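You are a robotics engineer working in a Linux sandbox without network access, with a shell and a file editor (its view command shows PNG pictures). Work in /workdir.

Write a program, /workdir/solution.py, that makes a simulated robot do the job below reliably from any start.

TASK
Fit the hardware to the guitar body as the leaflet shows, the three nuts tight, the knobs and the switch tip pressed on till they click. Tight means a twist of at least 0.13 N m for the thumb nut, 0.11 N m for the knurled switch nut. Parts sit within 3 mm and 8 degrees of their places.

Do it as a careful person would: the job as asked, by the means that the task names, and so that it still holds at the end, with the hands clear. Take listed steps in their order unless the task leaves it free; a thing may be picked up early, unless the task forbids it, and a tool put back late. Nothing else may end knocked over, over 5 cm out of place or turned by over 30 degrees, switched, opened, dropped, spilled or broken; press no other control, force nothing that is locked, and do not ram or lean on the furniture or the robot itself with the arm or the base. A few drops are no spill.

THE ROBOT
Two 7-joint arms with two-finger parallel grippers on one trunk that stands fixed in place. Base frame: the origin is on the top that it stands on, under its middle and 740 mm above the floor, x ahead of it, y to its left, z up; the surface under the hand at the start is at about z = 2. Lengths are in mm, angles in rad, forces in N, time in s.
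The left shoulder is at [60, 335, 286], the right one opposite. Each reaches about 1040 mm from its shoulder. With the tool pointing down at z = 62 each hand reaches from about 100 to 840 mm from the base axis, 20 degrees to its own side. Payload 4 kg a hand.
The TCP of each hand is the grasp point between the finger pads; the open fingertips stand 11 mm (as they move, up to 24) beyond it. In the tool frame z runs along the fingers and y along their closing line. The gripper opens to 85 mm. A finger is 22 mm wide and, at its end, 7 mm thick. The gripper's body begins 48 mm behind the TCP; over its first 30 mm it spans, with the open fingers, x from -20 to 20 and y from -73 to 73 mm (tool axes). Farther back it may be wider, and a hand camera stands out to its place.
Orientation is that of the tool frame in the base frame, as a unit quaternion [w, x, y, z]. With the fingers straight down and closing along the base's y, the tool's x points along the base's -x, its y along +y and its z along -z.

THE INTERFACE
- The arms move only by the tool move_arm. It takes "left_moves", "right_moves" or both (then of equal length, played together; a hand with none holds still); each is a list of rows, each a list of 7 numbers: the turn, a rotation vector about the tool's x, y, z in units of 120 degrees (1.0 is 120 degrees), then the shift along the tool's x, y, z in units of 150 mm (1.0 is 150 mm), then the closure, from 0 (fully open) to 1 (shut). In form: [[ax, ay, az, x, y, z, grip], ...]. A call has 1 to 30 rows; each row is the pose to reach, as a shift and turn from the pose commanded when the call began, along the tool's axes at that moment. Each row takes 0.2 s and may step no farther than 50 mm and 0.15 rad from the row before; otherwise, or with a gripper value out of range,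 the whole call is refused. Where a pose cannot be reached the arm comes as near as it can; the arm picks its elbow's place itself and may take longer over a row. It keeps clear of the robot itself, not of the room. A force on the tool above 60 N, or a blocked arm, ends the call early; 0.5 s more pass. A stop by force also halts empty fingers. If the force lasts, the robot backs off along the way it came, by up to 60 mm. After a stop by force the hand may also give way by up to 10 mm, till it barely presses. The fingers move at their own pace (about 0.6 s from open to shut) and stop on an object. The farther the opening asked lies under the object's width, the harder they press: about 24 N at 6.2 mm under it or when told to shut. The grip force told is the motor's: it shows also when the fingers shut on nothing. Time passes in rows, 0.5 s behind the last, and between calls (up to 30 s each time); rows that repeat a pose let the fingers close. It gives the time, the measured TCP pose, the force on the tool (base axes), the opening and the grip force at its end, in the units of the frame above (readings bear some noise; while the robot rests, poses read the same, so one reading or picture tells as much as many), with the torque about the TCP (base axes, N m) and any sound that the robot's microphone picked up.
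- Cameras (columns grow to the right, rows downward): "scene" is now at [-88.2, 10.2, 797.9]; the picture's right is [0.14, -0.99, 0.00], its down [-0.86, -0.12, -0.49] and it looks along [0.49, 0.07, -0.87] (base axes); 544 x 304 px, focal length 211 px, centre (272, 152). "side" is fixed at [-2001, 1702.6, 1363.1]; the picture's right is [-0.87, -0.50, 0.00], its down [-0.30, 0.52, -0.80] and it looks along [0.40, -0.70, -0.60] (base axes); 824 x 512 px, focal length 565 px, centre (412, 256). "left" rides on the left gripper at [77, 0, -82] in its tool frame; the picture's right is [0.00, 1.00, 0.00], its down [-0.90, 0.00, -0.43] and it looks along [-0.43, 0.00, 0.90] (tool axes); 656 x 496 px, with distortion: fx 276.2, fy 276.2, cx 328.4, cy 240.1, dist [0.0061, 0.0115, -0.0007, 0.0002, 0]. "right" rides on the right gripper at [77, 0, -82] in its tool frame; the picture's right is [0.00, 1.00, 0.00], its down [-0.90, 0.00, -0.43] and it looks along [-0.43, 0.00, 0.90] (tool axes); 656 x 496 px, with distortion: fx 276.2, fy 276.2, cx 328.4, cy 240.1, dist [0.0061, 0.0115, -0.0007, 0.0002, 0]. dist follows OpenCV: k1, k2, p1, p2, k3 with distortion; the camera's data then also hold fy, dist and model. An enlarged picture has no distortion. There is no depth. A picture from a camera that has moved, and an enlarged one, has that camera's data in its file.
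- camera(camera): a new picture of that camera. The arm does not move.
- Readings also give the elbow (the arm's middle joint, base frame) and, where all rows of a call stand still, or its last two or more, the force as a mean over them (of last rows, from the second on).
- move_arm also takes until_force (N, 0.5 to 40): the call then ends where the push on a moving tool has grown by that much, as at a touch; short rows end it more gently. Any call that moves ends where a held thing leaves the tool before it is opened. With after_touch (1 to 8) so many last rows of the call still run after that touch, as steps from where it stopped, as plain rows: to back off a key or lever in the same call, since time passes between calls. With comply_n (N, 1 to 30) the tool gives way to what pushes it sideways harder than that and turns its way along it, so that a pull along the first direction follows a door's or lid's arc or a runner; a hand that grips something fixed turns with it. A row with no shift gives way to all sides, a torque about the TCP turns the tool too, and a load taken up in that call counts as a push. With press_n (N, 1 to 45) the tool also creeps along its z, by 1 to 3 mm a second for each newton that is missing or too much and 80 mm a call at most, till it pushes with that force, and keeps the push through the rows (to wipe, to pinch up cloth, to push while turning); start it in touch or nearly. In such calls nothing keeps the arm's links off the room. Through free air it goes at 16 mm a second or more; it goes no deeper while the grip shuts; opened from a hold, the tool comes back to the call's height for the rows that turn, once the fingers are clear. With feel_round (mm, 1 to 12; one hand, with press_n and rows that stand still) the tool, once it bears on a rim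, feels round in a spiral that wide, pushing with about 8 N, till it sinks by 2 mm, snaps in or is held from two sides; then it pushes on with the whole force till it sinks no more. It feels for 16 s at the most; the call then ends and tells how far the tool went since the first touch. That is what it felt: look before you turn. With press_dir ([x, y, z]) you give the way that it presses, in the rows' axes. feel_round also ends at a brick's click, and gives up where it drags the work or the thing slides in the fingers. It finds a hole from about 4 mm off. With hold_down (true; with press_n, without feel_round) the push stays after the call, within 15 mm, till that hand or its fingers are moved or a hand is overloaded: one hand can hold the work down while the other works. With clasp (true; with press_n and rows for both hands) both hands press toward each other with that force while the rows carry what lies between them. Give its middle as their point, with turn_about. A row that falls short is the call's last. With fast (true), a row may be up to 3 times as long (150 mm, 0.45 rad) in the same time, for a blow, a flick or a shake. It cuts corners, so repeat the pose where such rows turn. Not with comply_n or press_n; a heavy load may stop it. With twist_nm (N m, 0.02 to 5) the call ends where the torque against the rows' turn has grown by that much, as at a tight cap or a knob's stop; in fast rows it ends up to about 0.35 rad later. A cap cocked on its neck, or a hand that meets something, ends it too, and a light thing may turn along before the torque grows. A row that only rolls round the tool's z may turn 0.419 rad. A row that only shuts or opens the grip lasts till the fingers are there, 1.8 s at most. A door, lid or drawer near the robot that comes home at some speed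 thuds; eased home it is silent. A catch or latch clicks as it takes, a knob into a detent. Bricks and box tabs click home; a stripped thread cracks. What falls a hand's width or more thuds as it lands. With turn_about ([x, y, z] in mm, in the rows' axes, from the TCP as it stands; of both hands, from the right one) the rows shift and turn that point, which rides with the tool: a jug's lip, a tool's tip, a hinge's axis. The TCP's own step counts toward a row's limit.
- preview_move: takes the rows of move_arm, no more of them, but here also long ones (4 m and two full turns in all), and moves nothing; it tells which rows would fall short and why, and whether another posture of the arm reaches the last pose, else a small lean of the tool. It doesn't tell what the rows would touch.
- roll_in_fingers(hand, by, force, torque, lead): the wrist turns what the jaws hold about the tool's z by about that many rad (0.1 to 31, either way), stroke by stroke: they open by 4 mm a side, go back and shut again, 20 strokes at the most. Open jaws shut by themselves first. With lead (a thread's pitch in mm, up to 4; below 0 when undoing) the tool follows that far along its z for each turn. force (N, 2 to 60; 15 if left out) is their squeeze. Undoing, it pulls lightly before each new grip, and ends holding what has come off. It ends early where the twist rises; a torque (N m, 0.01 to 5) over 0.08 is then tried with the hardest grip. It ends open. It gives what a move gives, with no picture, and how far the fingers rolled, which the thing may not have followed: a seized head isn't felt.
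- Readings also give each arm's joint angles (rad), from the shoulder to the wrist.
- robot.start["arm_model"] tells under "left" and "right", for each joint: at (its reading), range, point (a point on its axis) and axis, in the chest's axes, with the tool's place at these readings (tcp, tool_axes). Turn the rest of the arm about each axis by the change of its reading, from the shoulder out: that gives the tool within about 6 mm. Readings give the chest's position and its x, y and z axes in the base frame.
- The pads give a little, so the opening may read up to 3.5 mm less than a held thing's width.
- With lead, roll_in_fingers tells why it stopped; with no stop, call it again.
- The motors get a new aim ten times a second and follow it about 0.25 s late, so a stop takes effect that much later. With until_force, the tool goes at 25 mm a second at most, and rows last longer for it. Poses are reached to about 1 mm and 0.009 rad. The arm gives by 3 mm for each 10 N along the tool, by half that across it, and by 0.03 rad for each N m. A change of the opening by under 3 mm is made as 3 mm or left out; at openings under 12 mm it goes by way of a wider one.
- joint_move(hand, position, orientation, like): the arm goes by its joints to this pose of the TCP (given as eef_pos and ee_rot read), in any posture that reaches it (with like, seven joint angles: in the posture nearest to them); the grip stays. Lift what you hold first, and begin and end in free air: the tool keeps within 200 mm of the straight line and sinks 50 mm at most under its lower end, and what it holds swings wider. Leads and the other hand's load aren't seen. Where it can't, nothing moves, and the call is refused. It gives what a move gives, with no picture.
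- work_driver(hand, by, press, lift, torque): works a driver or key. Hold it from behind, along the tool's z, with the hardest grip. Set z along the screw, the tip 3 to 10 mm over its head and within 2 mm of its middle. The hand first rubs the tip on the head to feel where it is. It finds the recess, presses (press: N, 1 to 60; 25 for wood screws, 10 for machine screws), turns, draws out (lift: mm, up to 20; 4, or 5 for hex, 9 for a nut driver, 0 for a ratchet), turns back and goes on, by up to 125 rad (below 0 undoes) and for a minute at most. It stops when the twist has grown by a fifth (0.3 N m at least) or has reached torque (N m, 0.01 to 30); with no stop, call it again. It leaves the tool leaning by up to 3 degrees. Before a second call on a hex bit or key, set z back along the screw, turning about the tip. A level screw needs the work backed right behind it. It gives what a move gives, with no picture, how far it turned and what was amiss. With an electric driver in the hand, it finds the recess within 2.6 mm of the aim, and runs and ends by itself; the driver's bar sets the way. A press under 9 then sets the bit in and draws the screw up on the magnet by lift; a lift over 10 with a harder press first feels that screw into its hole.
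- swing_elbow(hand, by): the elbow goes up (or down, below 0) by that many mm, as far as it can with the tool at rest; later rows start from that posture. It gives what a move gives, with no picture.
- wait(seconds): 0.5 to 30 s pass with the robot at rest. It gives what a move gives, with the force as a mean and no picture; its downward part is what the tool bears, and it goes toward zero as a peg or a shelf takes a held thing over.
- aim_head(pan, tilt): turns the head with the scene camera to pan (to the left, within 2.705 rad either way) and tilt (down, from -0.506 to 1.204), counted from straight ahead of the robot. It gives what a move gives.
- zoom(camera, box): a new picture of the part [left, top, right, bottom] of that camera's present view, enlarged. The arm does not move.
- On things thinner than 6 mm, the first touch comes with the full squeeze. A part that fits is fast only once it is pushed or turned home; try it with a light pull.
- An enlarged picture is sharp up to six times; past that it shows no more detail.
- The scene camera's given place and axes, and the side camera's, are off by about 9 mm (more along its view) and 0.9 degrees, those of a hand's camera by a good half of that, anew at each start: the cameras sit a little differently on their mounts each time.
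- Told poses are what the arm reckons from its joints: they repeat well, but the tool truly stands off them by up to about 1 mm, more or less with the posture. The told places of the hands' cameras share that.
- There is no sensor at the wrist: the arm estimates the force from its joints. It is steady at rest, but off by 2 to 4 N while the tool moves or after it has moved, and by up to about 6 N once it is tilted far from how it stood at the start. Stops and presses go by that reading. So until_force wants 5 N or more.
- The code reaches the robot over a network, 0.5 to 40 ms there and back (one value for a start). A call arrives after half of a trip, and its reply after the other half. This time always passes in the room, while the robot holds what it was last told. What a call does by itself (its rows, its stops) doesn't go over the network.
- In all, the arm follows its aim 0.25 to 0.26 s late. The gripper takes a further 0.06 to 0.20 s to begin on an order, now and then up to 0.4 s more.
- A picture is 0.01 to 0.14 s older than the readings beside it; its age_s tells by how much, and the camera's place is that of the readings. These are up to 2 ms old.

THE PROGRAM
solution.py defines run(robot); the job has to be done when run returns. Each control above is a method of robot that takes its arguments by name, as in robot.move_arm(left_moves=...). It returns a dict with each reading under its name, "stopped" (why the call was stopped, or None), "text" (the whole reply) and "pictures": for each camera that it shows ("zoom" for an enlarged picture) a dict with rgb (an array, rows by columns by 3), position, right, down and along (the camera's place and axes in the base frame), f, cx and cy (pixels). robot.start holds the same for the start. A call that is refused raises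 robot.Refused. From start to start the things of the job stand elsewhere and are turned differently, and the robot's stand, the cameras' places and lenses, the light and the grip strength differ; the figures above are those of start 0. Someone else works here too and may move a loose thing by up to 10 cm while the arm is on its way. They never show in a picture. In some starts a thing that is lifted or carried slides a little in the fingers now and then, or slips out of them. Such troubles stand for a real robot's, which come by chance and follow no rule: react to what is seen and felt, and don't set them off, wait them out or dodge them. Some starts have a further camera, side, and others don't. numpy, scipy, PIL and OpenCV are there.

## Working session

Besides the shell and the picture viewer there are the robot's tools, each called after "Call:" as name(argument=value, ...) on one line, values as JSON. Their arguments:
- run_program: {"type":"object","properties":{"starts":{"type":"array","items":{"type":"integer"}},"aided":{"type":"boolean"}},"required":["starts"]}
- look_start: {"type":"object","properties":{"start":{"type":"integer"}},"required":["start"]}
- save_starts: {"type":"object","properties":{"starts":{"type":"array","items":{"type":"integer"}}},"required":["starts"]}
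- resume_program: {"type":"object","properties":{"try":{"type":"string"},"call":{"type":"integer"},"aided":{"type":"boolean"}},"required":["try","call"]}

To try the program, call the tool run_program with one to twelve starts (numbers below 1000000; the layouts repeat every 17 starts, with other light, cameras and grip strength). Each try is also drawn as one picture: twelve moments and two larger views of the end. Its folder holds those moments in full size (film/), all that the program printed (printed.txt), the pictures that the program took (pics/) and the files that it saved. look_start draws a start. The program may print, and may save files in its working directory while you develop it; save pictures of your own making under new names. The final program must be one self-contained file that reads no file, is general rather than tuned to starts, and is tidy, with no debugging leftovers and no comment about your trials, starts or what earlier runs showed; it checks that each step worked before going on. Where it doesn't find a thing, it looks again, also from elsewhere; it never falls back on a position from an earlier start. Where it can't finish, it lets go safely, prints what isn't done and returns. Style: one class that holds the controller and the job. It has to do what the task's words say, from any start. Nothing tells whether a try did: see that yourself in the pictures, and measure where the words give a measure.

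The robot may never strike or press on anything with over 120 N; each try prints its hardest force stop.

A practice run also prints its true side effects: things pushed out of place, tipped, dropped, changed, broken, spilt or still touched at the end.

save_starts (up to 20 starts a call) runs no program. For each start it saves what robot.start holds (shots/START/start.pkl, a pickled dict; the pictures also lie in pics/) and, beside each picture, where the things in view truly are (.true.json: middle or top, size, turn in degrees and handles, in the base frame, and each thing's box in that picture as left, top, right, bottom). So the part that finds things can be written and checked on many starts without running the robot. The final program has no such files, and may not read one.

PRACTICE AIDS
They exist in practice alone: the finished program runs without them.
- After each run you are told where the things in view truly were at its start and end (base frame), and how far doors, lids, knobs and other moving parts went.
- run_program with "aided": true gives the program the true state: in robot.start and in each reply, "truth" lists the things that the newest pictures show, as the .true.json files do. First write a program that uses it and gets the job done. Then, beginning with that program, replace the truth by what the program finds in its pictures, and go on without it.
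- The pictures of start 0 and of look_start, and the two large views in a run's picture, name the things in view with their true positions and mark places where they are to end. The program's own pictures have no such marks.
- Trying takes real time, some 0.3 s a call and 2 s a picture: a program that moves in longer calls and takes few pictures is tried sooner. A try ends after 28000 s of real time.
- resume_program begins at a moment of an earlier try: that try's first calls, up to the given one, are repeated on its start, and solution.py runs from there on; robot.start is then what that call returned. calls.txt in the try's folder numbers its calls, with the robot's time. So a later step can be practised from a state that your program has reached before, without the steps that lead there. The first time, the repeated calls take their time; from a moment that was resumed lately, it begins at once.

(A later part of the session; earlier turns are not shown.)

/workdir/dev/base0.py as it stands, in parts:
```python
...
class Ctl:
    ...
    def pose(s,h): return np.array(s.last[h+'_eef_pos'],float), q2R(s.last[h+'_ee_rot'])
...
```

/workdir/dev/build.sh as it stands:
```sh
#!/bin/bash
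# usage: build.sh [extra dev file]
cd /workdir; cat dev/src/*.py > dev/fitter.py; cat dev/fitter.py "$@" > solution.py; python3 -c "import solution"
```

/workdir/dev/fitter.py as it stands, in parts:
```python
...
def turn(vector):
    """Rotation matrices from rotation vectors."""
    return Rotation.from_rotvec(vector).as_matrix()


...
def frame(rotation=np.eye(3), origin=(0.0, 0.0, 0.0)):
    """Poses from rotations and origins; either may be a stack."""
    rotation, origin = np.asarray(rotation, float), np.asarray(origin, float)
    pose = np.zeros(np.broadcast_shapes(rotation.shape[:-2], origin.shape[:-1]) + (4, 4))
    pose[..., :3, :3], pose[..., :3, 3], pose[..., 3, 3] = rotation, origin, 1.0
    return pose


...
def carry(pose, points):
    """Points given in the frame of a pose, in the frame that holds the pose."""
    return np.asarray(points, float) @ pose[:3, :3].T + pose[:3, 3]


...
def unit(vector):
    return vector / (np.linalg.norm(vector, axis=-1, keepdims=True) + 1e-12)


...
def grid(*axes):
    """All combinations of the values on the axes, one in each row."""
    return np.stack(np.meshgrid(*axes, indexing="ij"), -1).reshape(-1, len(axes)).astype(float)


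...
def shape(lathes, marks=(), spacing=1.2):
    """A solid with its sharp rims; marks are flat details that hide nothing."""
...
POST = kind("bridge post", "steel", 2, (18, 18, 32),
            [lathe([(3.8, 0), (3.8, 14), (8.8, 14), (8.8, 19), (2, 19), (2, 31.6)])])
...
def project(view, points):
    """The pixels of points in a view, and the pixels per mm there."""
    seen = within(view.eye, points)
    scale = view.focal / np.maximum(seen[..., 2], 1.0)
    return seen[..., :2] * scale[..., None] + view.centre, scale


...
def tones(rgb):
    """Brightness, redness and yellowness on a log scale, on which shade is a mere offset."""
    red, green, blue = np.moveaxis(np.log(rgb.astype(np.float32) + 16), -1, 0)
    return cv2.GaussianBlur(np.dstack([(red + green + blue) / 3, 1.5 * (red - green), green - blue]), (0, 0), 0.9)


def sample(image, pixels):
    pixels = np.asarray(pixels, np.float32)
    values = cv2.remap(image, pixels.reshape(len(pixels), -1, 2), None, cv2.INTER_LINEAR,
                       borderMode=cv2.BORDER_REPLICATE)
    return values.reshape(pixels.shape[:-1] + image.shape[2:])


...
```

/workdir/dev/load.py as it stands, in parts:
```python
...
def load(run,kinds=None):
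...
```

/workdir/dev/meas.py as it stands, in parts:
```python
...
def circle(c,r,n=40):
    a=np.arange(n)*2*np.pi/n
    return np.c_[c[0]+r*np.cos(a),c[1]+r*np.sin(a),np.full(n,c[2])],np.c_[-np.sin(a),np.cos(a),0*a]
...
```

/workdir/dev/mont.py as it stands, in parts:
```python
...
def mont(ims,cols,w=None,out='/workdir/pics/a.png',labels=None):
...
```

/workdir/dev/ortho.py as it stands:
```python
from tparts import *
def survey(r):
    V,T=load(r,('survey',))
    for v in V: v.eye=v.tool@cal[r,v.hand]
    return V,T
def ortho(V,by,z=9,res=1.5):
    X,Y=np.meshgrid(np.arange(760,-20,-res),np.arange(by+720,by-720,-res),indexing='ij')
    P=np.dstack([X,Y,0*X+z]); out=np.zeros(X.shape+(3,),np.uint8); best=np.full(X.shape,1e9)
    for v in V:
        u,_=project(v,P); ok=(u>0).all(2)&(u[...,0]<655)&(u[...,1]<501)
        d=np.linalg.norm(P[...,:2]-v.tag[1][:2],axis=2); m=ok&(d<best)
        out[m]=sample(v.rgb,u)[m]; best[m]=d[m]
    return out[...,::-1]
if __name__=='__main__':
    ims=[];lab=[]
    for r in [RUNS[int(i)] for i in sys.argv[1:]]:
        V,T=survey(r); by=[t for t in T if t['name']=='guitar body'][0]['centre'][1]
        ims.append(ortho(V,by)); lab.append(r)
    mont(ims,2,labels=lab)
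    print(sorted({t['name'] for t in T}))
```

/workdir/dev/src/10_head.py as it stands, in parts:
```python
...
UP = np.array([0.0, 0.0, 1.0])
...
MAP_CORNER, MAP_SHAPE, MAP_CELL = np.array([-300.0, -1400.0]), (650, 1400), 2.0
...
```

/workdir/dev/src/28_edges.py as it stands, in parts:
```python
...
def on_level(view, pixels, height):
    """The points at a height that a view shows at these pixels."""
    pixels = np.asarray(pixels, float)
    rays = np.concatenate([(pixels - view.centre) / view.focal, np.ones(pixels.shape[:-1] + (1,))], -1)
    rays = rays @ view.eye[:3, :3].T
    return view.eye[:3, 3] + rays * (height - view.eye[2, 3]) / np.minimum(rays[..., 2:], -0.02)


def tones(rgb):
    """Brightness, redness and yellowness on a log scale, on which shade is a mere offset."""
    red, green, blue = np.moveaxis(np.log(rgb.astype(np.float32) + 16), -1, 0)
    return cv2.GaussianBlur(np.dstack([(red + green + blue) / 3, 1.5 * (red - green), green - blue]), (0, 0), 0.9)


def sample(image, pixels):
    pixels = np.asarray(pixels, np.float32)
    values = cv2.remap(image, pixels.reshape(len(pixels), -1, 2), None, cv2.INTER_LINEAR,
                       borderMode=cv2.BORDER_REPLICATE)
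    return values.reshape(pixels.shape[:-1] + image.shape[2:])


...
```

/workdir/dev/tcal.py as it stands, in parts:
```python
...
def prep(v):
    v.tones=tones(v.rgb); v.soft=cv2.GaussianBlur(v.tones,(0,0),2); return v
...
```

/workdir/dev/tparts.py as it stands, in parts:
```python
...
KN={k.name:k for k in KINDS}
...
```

View /workdir/pics/a.png

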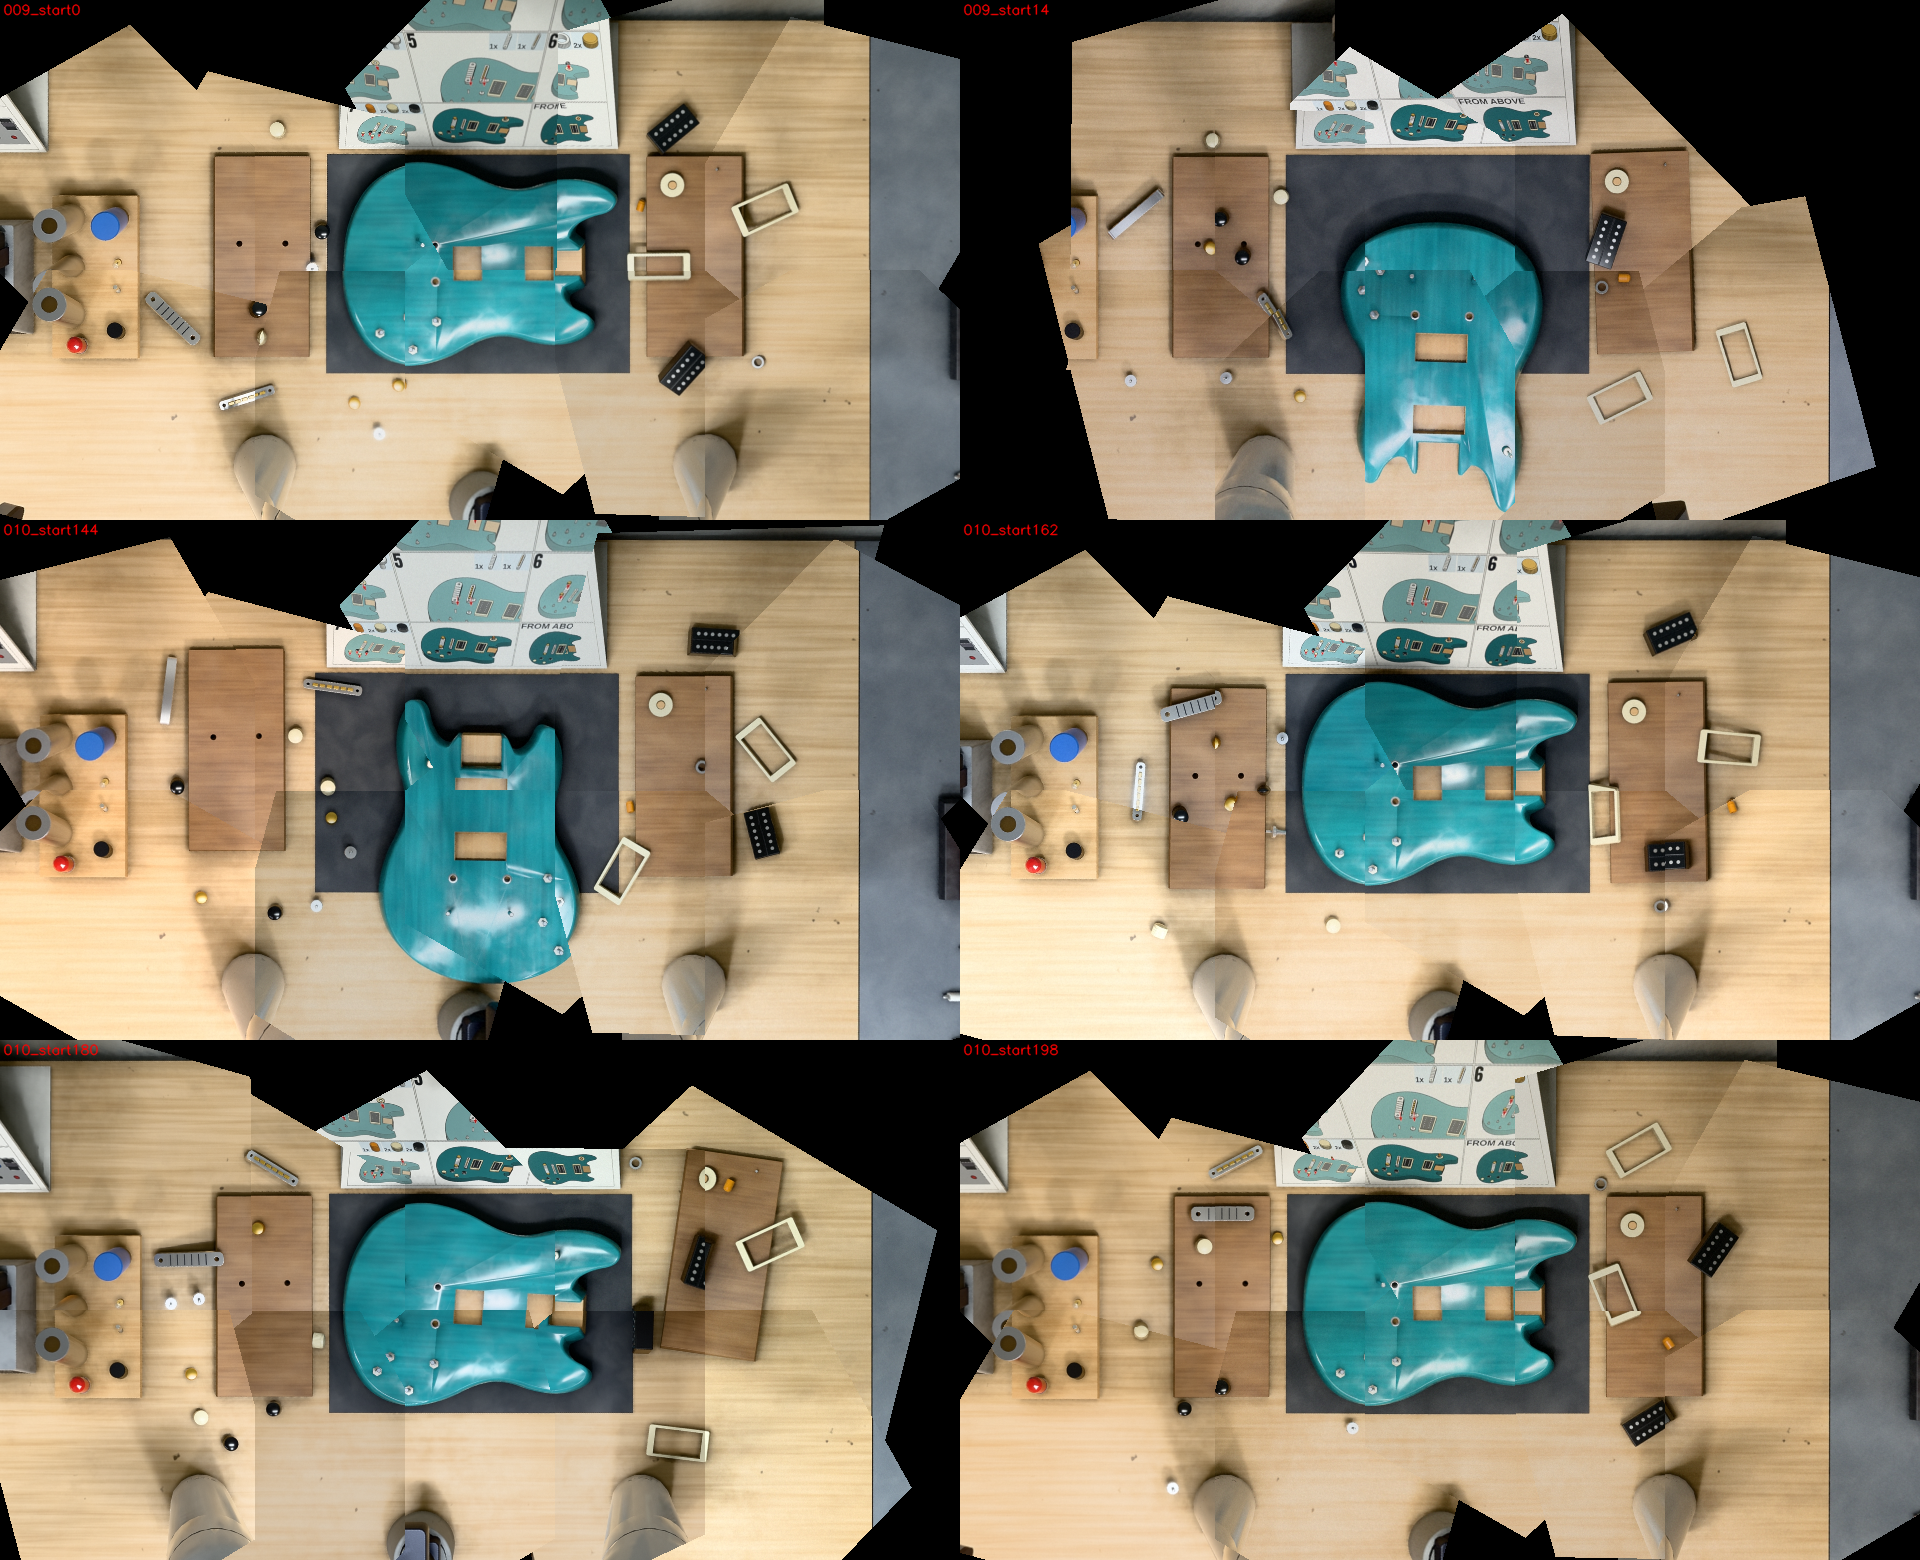

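```bash
cd /workdir/dev; cat > col.py <<'EOF'
from ortho import *
R=pickle.load(open('res.pkl','rb'))
import collections
S=collections.defaultdict(list)
def ch(rgb):
    g=np.log(np.asarray(rgb,float)+8); return np.stack([g.mean(-1),g[...,0]-g[...,1],g[...,1]-g[...,2]],-1)
for r in RUNS:
    V,T=survey(r); by=[t for t in T if t['name']=='guitar body'][0]['centre'][1]
    kb=[t for t in T if 'board' in t['name']]
    for v in V:
        def add(n,P):
            u,_=project(v,np.array(P,float)); ok=(u>3).all(1)&(u[:,0]<652)&(u[:,1]<498)
            if ok.mean()>.5: S[n].append(ch(np.median(sample(v.rgb,u[ok]),0)))
        add('wood',grid(np.arange(140,180,5),by+np.arange(-470,-440,5),[0])); add('wood',grid(np.arange(560,600,5),by+np.arange(400,440,5),[0])); add('wood',grid(np.arange(130,170,5),by+np.arange(440,480,5),[0]))
        for b in kb: add('board',grid(np.arange(-100,100,10),np.arange(-40,40,10),[9])+b['centre'])
        if r not in('009_start14',): add('mat',grid(np.arange(500,520,3),by+np.arange(-130,-100,3),[1])); add('mat',grid(np.arange(215,235,3),by+np.arange(-200,-180,3),[1]))
        for x in R:
            if x[0]==r:
                k=KN[x[1]['name']]; P=carry(x[2],k.skin)
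                if k is POST: P=P[np.abs(k.skin[:,2]-21)<3]; P=P[np.hypot(*(P-P.mean(0))[:,:2].T)<7]
                else: P=P[P[:,2]>P[:,2].max()-(3 if x[1]['tilt']<5 else 8)]
                add(k.name,P)
for n,L in S.items():
    L=np.array(L); print(f'{n[:14]:15s}{len(L):4d}',*[np.percentile(L[:,i],[0,5,50,95,100]) for i in range(3)])
im=np.full((900,1500,3),255,np.uint8)
C={'wood':(0,200,255),'board':(0,80,160),'mat':(200,0,0),'black':(0,0,0),'cream':(0,200,0),'steel':(150,150,150),'brass':(200,200,0),'amber':(0,0,255)}
for n,L in S.items():
    c=C[KN[n].colour if n in KN else n]
    for l in L:
        cv2.circle(im,(int(200+l[1]*600),int(750-l[2]*400)),3,c,-1); cv2.circle(im,(int(800+(l[0]-2.4)*200),int(750-l[2]*400)),3,c,-1)
cv2.imwrite('/workdir/pics/a.png',im)
EOF
python3 col.py
```

```text
wood             85 [4.85 4.98 5.23 5.45 5.51] [0.02 0.07 0.14 0.21 0.23] [0.11 0.16 0.26 0.37 0.4 ]
humbucker        66 [2.87 3.   3.54 5.2  5.35] [-0.19 -0.16 -0.02  0.15  0.24] [-0.09 -0.05  0.05  0.44  0.5 ]
knurled switch   26 [4.68 4.72 5.04 5.45 5.54] [-0.02 -0.02  0.05  0.11  0.11] [0.01 0.01 0.1  0.18 0.22]
pickup ring      73 [5.12 5.18 5.38 5.51 5.56] [-0.    0.    0.03  0.1   0.13] [0.01 0.09 0.17 0.24 0.26]
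mat              65 [3.15 3.38 4.41 4.63 5.04] [-0.78 -0.27 -0.07  0.03  0.05] [-0.18 -0.12 -0.05  0.08  0.14]
switch ring      36 [5.23 5.28 5.39 5.51 5.55] [0.   0.   0.03 0.09 0.09] [0.05 0.12 0.17 0.27 0.28]
thumb nut        72 [4.24 4.41 4.93 5.34 5.38] [0.07 0.1  0.18 0.25 0.27] [0.25 0.26 0.65 1.18 1.37]
tailpiece        33 [4.57 4.72 5.07 5.54 5.57] [-0.04 -0.03  0.    0.08  0.1 ] [-0.02 -0.01  0.05  0.16  0.17]
black volume k   76 [3.07 3.22 3.52 4.24 4.44] [-0.25 -0.17  0.    0.21  0.31] [-0.11 -0.04  0.08  0.38  0.46]
cream tone kno   66 [5.12 5.21 5.43 5.53 5.56] [-0.02 -0.01  0.03  0.07  0.08] [0.03 0.1  0.15 0.24 0.25]
bridge post      55 [4.67 4.78 5.2  5.57 5.57] [-0.07 -0.06 -0.01  0.04  0.14] [-0.06 -0.04  0.01  0.12  0.2 ]
bridge           36 [4.48 4.63 5.01 5.46 5.55] [-0.02  0.    0.1   0.19  0.21] [0.04 0.05 0.23 0.71 0.92]
board            38 [4.49 4.6  4.87 5.1  5.12] [0.2  0.2  0.27 0.33 0.34] [0.23 0.24 0.35 0.55 0.62]
switch tip       21 [4.49 4.5  4.82 5.15 5.17] [0.27 0.29 0.37 0.45 0.46] [0.3  0.33 0.86 1.51 1.55]
```

View /workdir/pics/a.png

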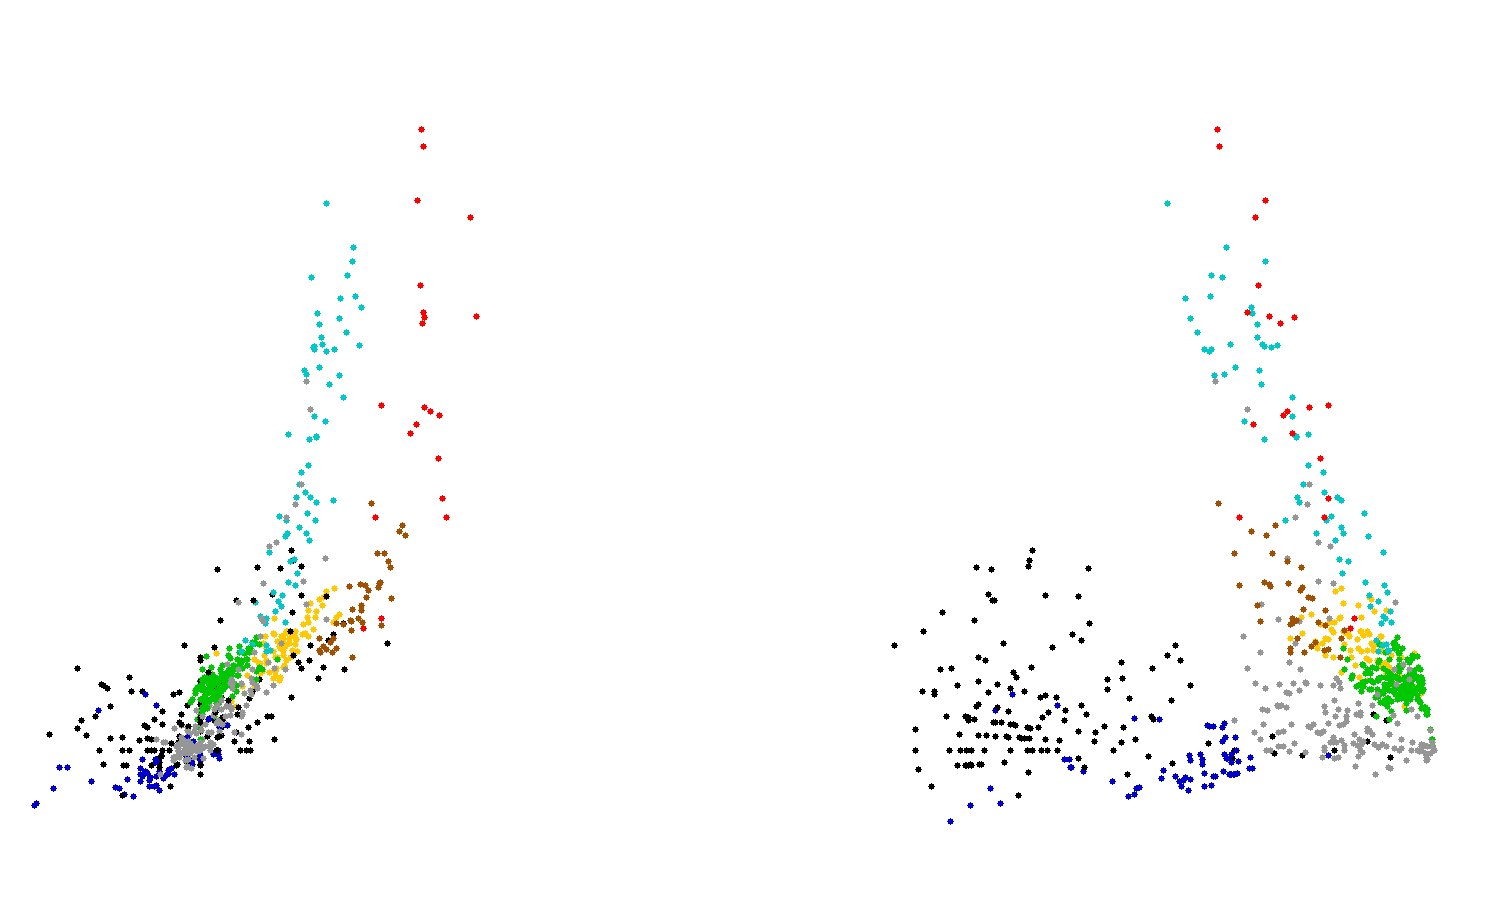

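```bash
cd /workdir/dev; cat > blob.py <<'EOF'
from ortho import *
def disc(r): return cv2.getStructuringElement(cv2.MORPH_ELLIPSE,(2*int(r)+1,)*2)
def islands(v,scale,thr=0.028):
    im=v.tones*np.float32([0.7,1,1])*np.clip(v.tones[...,:1]*0+1,0,1)
    g=np.sqrt(sum((cv2.Sobel(im,-1,*o)**2).sum(2) for o in((1,0),(0,1))))/8
    g=g/np.maximum(1,np.exp(4.6-v.tones[...,0])**.7)
    sharp=cv2.dilate((g>thr).astype(np.uint8),disc(1))
    n,lab,st,_=cv2.connectedComponentsWithStats(1-sharp,connectivity=4)
    wide=(np.hypot(st[:,2],st[:,3])>115*scale)|(st[:,0]==0)|(st[:,1]==0)|(st[:,0]+st[:,2]==im.shape[1])|(st[:,1]+st[:,3]==im.shape[0]); wide[0]=False
    m=(~wide[lab]).astype(np.uint8)
    return cv2.morphologyEx(m,cv2.MORPH_OPEN,disc(5.2*scale+1)),sharp
if __name__=='__main__':
    ims=[]
    for i,j in((0,0),(0,3),(0,2),(4,2),(4,3),(5,2),(7,7),(8,3),(9,2),(3,7),(2,3),(11,2)):
        V,T=survey(RUNS[i]); v=prep(V[j]); sc=project(v,v.tag[1])[1]
        m,sh=islands(v,sc); im=v.rgb[...,::-1].copy(); im[sh>0]=im[sh>0]//2+np.uint8([120,0,0])
        cv2.drawContours(im,cv2.findContours(m,cv2.RETR_LIST,cv2.CHAIN_APPROX_NONE)[0],-1,(0,0,255),1); ims.append(im)
    mont(ims,4,500)
EOF
python3 blob.py
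```

```text
(no output)
```

View /workdir/pics/a.png

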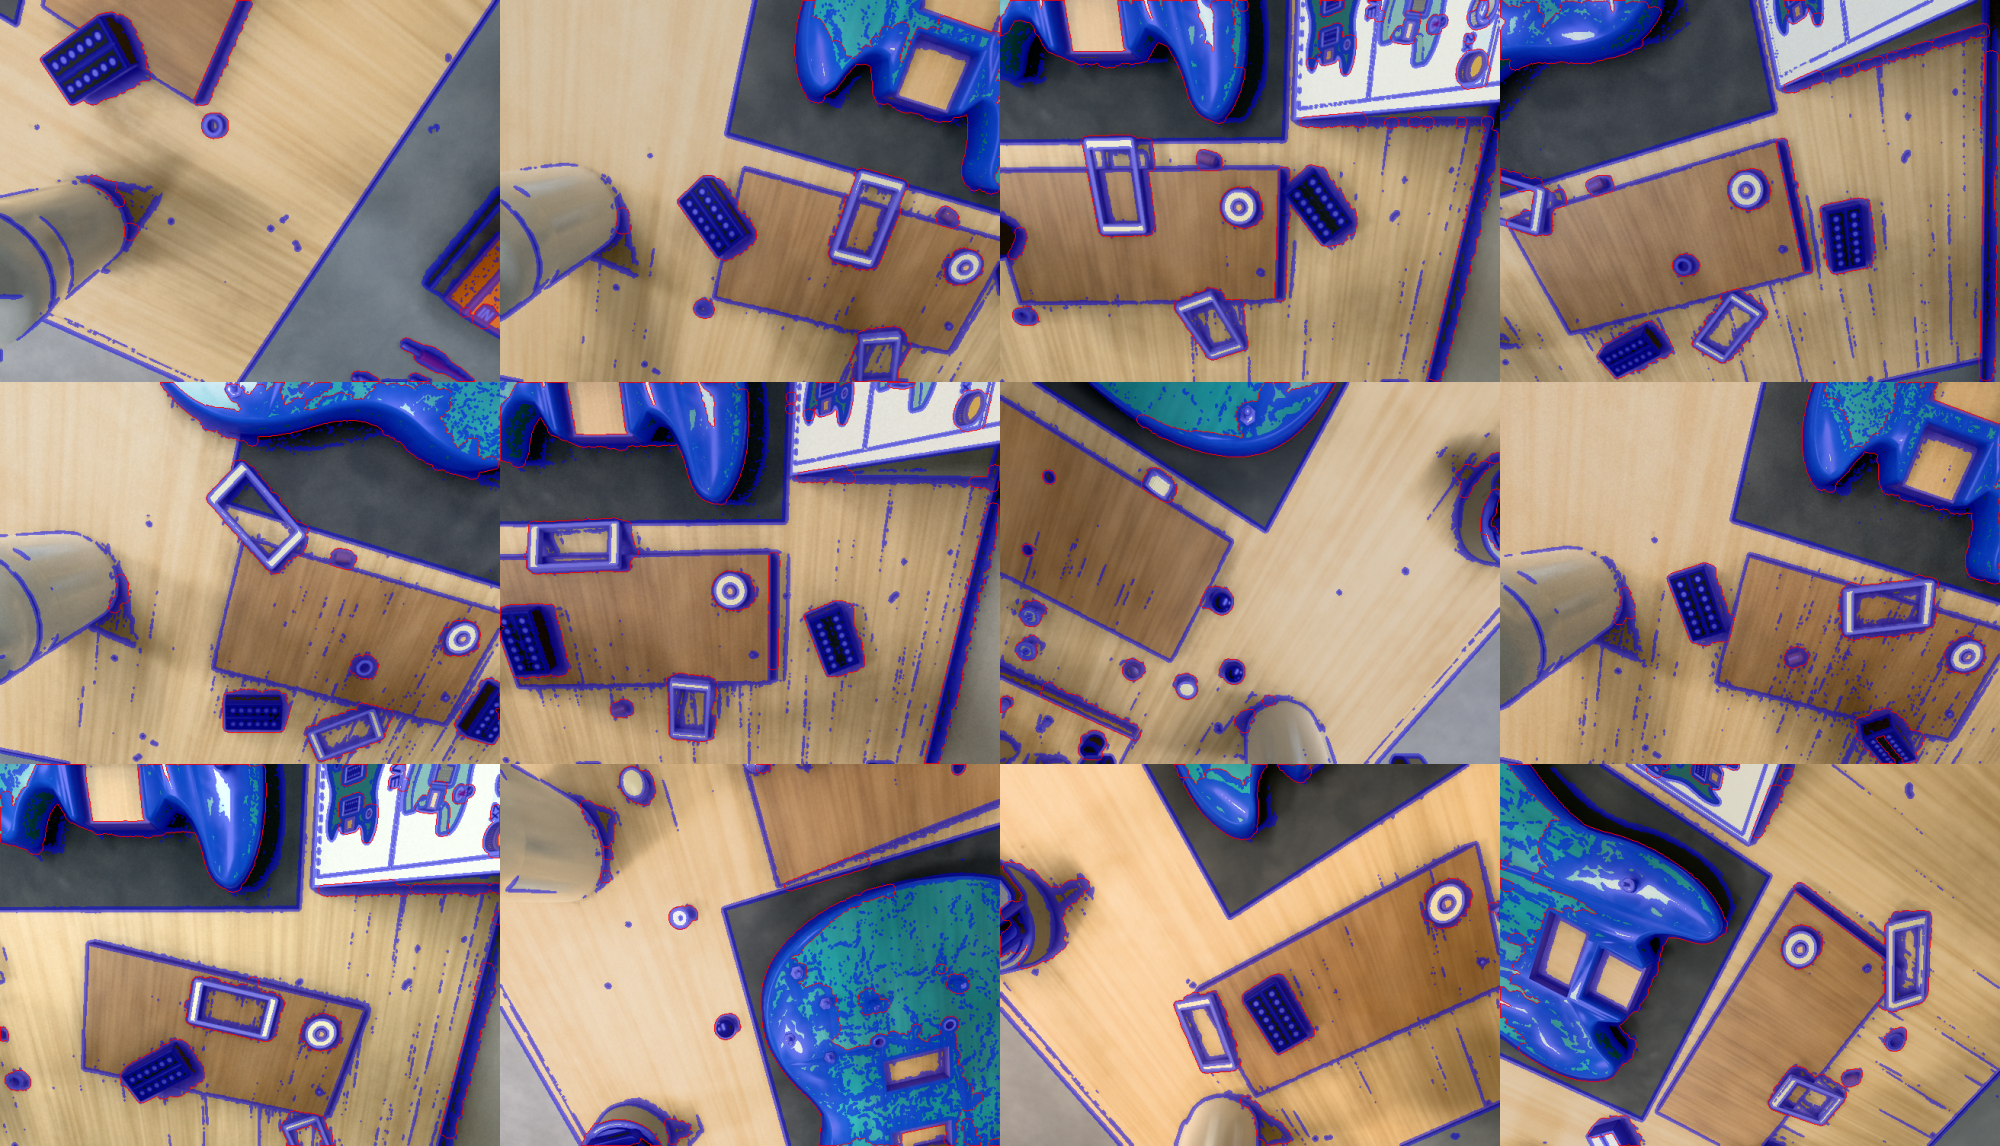

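```bash
cd /workdir/dev; sed -i 's/g=np.log(np.asarray(rgb,float)+8);/g=0.6*np.log((np.asarray(rgb,float)+12)\/(CC-np.asarray(rgb,float)));/; s/^import collections/import collections; CC=float(sys.argv[1])/; s/(l\[0\]-2.4)\*200/(l[0]+2)*150/' col.py; for c in 270 300 340 285; do echo $c; python3 col.py $c | egrep "wood|board|cream|ring|post|mat|thumb|tip"; done
```

```text
270
wood             85 [-0.06  0.09  0.49  1.14  1.35] [0.16 0.19 0.34 0.68 0.9 ] [0.26 0.28 0.4  0.59 0.89]
pickup ring      73 [0.28 0.37 0.79 1.34 1.65] [-0.02  0.    0.1   0.46  0.53] [0.11 0.24 0.4  0.7  0.77]
mat              65 [-1.33 -1.2  -0.49 -0.29  0.26] [-0.97 -0.16 -0.05  0.03  0.04] [-0.11 -0.08 -0.04  0.06  0.09]
switch ring      36 [0.45 0.56 0.87 1.38 1.56] [0.   0.01 0.11 0.48 0.5 ] [0.26 0.28 0.46 0.74 0.84]
thumb nut        72 [-0.56 -0.44  0.09  0.86  0.99] [0.19 0.21 0.31 0.62 0.8 ] [0.46 0.5  0.77 0.94 1.08]
cream tone kno   66 [0.28 0.42 0.96 1.45 1.65] [-0.11 -0.03  0.09  0.37  0.45] [0.24 0.25 0.47 0.86 0.97]
bridge post      55 [-0.26 -0.15  0.39  1.69  1.73] [-0.14 -0.12 -0.03  0.07  0.18] [-0.2  -0.13  0.02  0.17  0.22]
board            38 [-0.39 -0.31 -0.03  0.28  0.33] [0.26 0.27 0.35 0.51 0.52] [0.25 0.26 0.36 0.48 0.51]
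switch tip       21 [-0.3  -0.26  0.05  0.44  0.47] [0.32 0.47 0.71 1.   1.06] [0.4  0.44 0.86 1.19 1.19]
300
wood             85 [-0.18 -0.04  0.3   0.74  0.87] [0.07 0.16 0.24 0.43 0.51] [0.22 0.24 0.35 0.47 0.58]
pickup ring      73 [0.13 0.21 0.54 0.87 1.04] [-0.01  0.    0.07  0.26  0.32] [0.04 0.19 0.3  0.46 0.47]
mat              65 [-1.4  -1.27 -0.57 -0.39  0.1 ] [-0.87 -0.15 -0.05  0.03  0.04] [-0.1  -0.08 -0.04  0.06  0.08]
switch ring      36 [0.28 0.37 0.59 0.89 0.99] [0.   0.01 0.08 0.25 0.28] [0.18 0.21 0.33 0.48 0.5 ]
thumb nut        72 [-0.65 -0.54 -0.05  0.54  0.63] [0.14 0.19 0.26 0.39 0.46] [0.38 0.41 0.7  0.9  1.02]
cream tone kno   66 [0.13 0.25 0.65 0.93 1.03] [-0.05 -0.02  0.06  0.19  0.25] [0.1  0.2  0.33 0.52 0.59]
bridge post      55 [-0.35 -0.26  0.23  1.05  1.07] [-0.1  -0.08 -0.02  0.06  0.16] [-0.11 -0.09  0.02  0.14  0.2 ]
board            38 [-0.48 -0.41 -0.14  0.13  0.16] [0.23 0.25 0.31 0.42 0.44] [0.23 0.24 0.33 0.46 0.48]
switch tip       21 [-0.4  -0.38 -0.1   0.22  0.26] [0.29 0.42 0.57 0.74 0.77] [0.36 0.39 0.8  1.13 1.15]
340
wood             85 [-0.3  -0.17  0.12  0.46  0.56] [0.05 0.13 0.19 0.32 0.35] [0.17 0.21 0.3  0.41 0.45]
pickup ring      73 [-0.02  0.05  0.32  0.56  0.67] [-0.01  0.    0.05  0.18  0.23] [0.03 0.15 0.25 0.35 0.38]
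mat              65 [-1.48 -1.35 -0.67 -0.5  -0.06] [-0.78 -0.15 -0.05  0.03  0.04] [-0.1  -0.08 -0.03  0.05  0.08]
switch ring      36 [0.11 0.18 0.35 0.56 0.64] [0.   0.01 0.06 0.18 0.19] [0.11 0.17 0.26 0.38 0.41]
thumb nut        72 [-0.75 -0.64 -0.19  0.29  0.36] [0.11 0.17 0.22 0.31 0.34] [0.32 0.34 0.63 0.86 0.97]
cream tone kno   66 [-0.03  0.08  0.4   0.6   0.67] [-0.04 -0.01  0.05  0.13  0.17] [0.06 0.17 0.25 0.38 0.42]
bridge post      55 [-0.46 -0.37  0.06  0.68  0.69] [-0.09 -0.07 -0.02  0.04  0.15] [-0.09 -0.06  0.01  0.13  0.18]
board            38 [-0.59 -0.51 -0.27 -0.03 -0.  ] [0.21 0.22 0.28 0.37 0.38] [0.21 0.22 0.31 0.43 0.46]
switch tip       21 [-0.51 -0.51 -0.25  0.04  0.08] [0.27 0.38 0.48 0.59 0.61] [0.32 0.35 0.75 1.08 1.1 ]
285
wood             85 [-0.12  0.02  0.39  0.9   1.06] [0.1  0.18 0.29 0.52 0.63] [0.24 0.26 0.37 0.52 0.69]
pickup ring      73 [0.2  0.28 0.65 1.06 1.27] [-0.01  0.    0.08  0.33  0.38] [0.06 0.21 0.34 0.54 0.56]
mat              65 [-1.37 -1.24 -0.53 -0.34  0.18] [-0.91 -0.15 -0.05  0.03  0.04] [-0.11 -0.08 -0.04  0.06  0.08]
switch ring      36 [0.36 0.46 0.71 1.08 1.21] [0.   0.01 0.09 0.31 0.35] [0.23 0.24 0.38 0.57 0.61]
thumb nut        72 [-0.61 -0.49  0.02  0.67  0.77] [0.16 0.2  0.29 0.47 0.57] [0.41 0.45 0.73 0.92 1.05]
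cream tone kno   66 [0.2  0.33 0.79 1.13 1.26] [-0.07 -0.02  0.07  0.25  0.31] [0.14 0.22 0.39 0.63 0.72]
bridge post      55 [-0.31 -0.21  0.3   1.29  1.31] [-0.11 -0.1  -0.03  0.07  0.17] [-0.13 -0.11  0.02  0.14  0.21]
board            38 [-0.44 -0.36 -0.09  0.2   0.24] [0.24 0.26 0.33 0.46 0.47] [0.24 0.25 0.34 0.47 0.5 ]
switch tip       21 [-0.35 -0.33 -0.03  0.3   0.36] [0.3  0.44 0.63 0.84 0.88] [0.38 0.41 0.83 1.16 1.17]
```

View /workdir/pics/a.png

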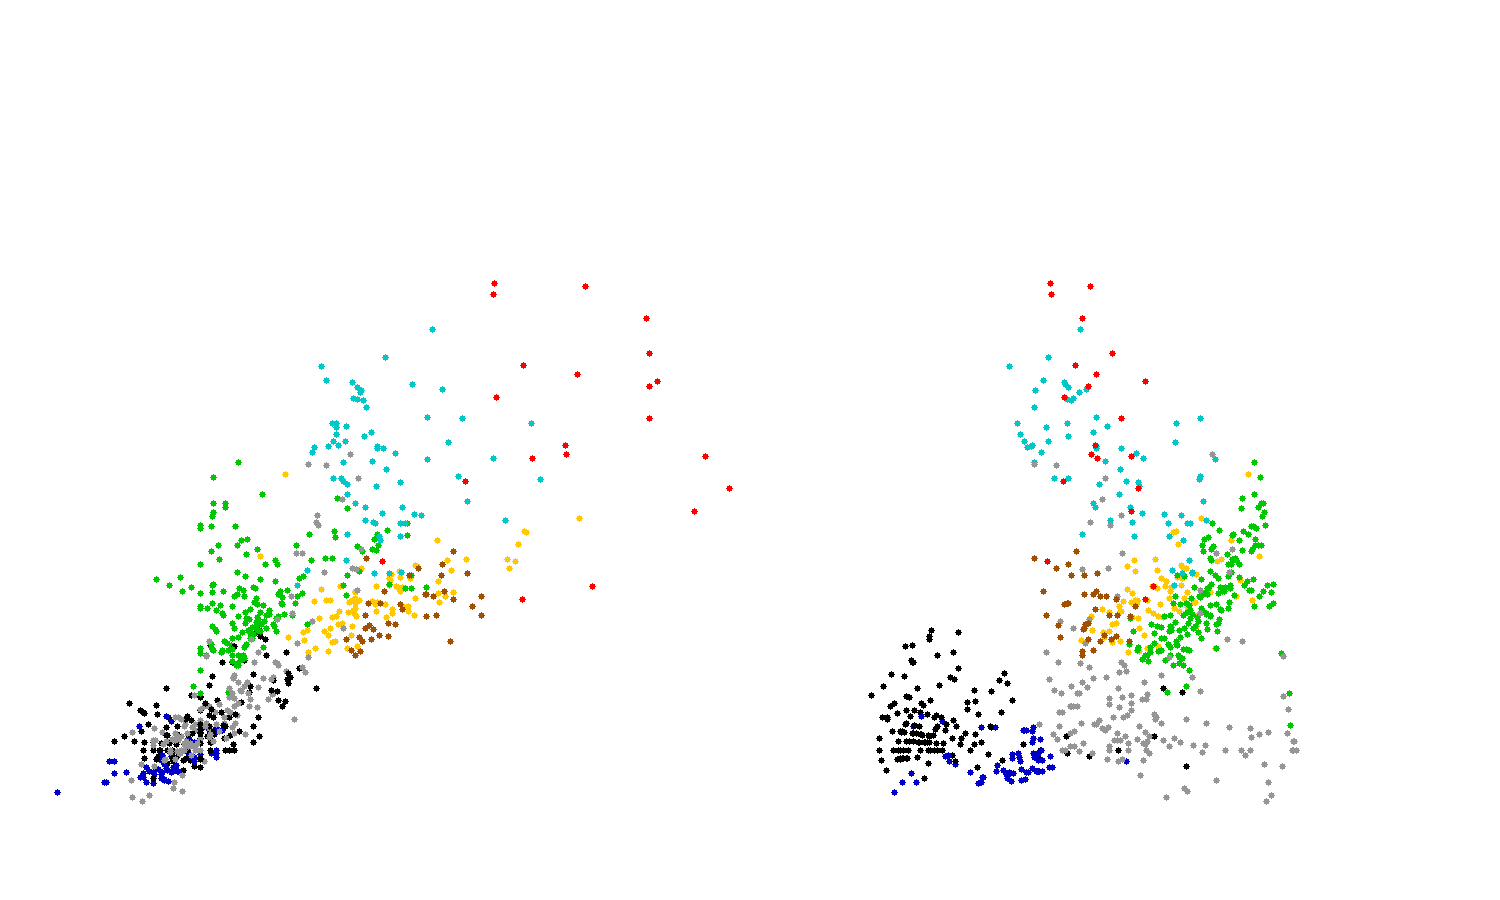

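```bash
cd /workdir/dev; python3 - <<'EOF'
p='src/28_edges.py'; s=open(p).read()
a=s.index('def tones'); b=s.index('def sample')
s=s[:a]+'''def tones(rgb):
    """Brightness, redness and yellowness on a scale on which shade is a mere offset."""
    levels = np.arange(256, dtype=np.float32)
    red, green, blue = np.moveaxis(0.65 * np.log((levels + 14) / (310 - levels))[rgb], -1, 0)
    return cv2.GaussianBlur(np.dstack([(red + green + blue) / 3, red - green, green - blue]), (0, 0), 0.9)


'''+s[b:]
open(p,'w').write(s)
EOF
cat > src/29_colours.py <<'EOF'
def disc(radius):
    return cv2.getStructuringElement(cv2.MORPH_ELLIPSE, (2 * int(radius) + 1,) * 2)


def ramp(values, low, high):
    return np.clip((values - low) / (high - low), 0, 1)


def colours(view):
    """How far each pixel is of each colour, judged against the wood in the view."""
    light, red, yellow = np.moveaxis(view.tones, -1, 0)
    wooden = (red > 0.08) & (yellow > 0.12) & (yellow < 2.2 * red) & (light > -0.8)
    wood = np.median(view.tones[wooden], 0) if wooden.mean() > 0.03 else np.array([0.1, 0.25, 0.33])
    teal = ramp(-red, 0.2, 0.4)
    dark = ramp(wood[0] - light, 0.7, 1.1)
    grey = ramp(wood[1] - red, 0.25 * wood[1], 0.55 * wood[1])
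    return {"teal": teal,
            "dark": dark * ramp(-red, -0.75 * wood[1], -0.45 * wood[1]),
            "pale": grey * (1 - dark) * (1 - teal),
            "gold": ramp(np.hypot(yellow - wood[2], np.maximum(red - wood[1], 0)), 0.14, 0.32) * (yellow > wood[2]),
            "brown": wooden * ramp(red / np.maximum(yellow, 0.1), 0.55, 1.15) * (1 - dark)}


def islands(view, scale):
    """The pixels of small things that sharp edges enclose, at about this many pixels per mm."""
    slope = np.sqrt(sum((cv2.Sobel(view.tones, -1, *order) ** 2).sum(2) for order in ((1, 0), (0, 1)))) / 8
    sharp = cv2.dilate((slope > 0.03).astype(np.uint8), disc(1))
    _, labels, boxes, _ = cv2.connectedComponentsWithStats(1 - sharp, connectivity=4)
    enclosed = np.hypot(boxes[:, 2], boxes[:, 3]) < 115 * scale
    enclosed[np.r_[labels[0], labels[-1], labels[:, 0], labels[:, -1]]] = False
    enclosed[0] = True
    return cv2.morphologyEx(enclosed[labels].astype(np.float32), cv2.MORPH_OPEN, disc(4.5 * scale + 1))


def chart(views):
    """Maps of the bench from above, one for each colour; the parts' colours count only on islands."""
    places = grid(*(corner + MAP_CELL * np.arange(count) for corner, count in zip(MAP_CORNER, MAP_SHAPE)))
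    places = np.c_[places, np.full(len(places), 14.0)].reshape(*MAP_SHAPE, 3)
    maps, total = {}, np.full(MAP_SHAPE, 1e-3, np.float32)
    for view in views:
        size = np.array(view.rgb.shape[1::-1])
        rows, columns = cells(on_level(view, grid([0, size[0]], [0, size[1]]), 14.0))
        window = np.s_[rows.min():rows.max() + 1, columns.min():columns.max() + 1]
        pixels, _ = project(view, places[window])
        steep = -unit(places[window] - view.eye[:3, 3])[..., 2]
        weight = ramp(np.minimum(pixels, size - pixels).min(-1), 2, 30) * steep ** 6
        layers = colours(view)
        layers["paper"] = layers["pale"]
        island = islands(view, view.focal / view.eye[2, 3])
        for name, layer in layers.items():
            layer = layer * island if name in ("dark", "pale", "gold") else layer
            maps.setdefault(name, np.zeros(MAP_SHAPE, np.float32))[window] += weight * sample(
                layer.astype(np.float32), pixels)
        total[window] += weight
    return {name: layer / total for name, layer in maps.items()}


def cells(points):
    """The rows and columns of the bench's maps at these points."""
    index = np.rint((np.asarray(points)[..., :2] - MAP_CORNER) / MAP_CELL).astype(int)
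    return np.clip(index[..., 0], 0, MAP_SHAPE[0] - 1), np.clip(index[..., 1], 0, MAP_SHAPE[1] - 1)


def best_match(layer, footprint, yaws, margin, allowed):
    """Where a footprint of points stands out most on a map from its margin: the contrast and the pose."""
    half = int((np.linalg.norm(footprint[:, :2], axis=1).max() + margin) / MAP_CELL) + 2
    left, top, width, height = cv2.boundingRect(allowed.astype(np.uint8))
    window = np.s_[max(top - half, 0):top + height + half, max(left - half, 0):left + width + half]
    best = (0.0, None)
    for yaw in yaws if allowed.any() else ():
        inner = np.zeros((2 * half + 1,) * 2, np.uint8)
        inner[tuple(np.rint(footprint[:, :2] @ turn(yaw * UP)[:2, :2].T / MAP_CELL).astype(int).T + half)] = 1
        inner = cv2.morphologyEx(inner, cv2.MORPH_CLOSE, disc(1))
        outer = cv2.dilate(inner, disc(margin / MAP_CELL)) - cv2.dilate(inner, disc(1))
        contrast = cv2.filter2D(layer[window], -1, inner / inner.sum() - outer / outer.sum()) * allowed[window]
        _, value, _, (column, row) = cv2.minMaxLoc(contrast)
        if value > best[0]:
            place = MAP_CORNER + MAP_CELL * np.array([row + window[0].start, column + window[1].start])
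            best = (value, frame(turn(yaw * UP), [*place, 0]))
    return best


EOF
./build.sh; cat > tchart.py <<'EOF'
from ortho import *
ims=[]
for i in map(int,sys.argv[1:]):
    V,T=survey(RUNS[i]); t=time.time(); M=chart([prep(v) for v in V]); print(time.time()-t)
    by=[t for t in T if t['name']=='guitar body'][0]['centre'][1]
    r,c=cells(np.array([[-20,by-700],[760,by+700]])); w=np.s_[r[0]:r[1],c[0]:c[1]]
    ims.append((np.dstack([M['dark'],M['pale'],M['gold']])[w][::-1,::-1]*255).astype(np.uint8))
    ims.append((np.dstack([M['teal'],M['paper'],M['brown']])[w][::-1,::-1]*255).astype(np.uint8))
mont(ims,2,900)
EOF
python3 tchart.py 0 4 8 11
```

```text
2.2198164463043213
1.9021944999694824
1.7065718173980713
1.6925015449523926
```

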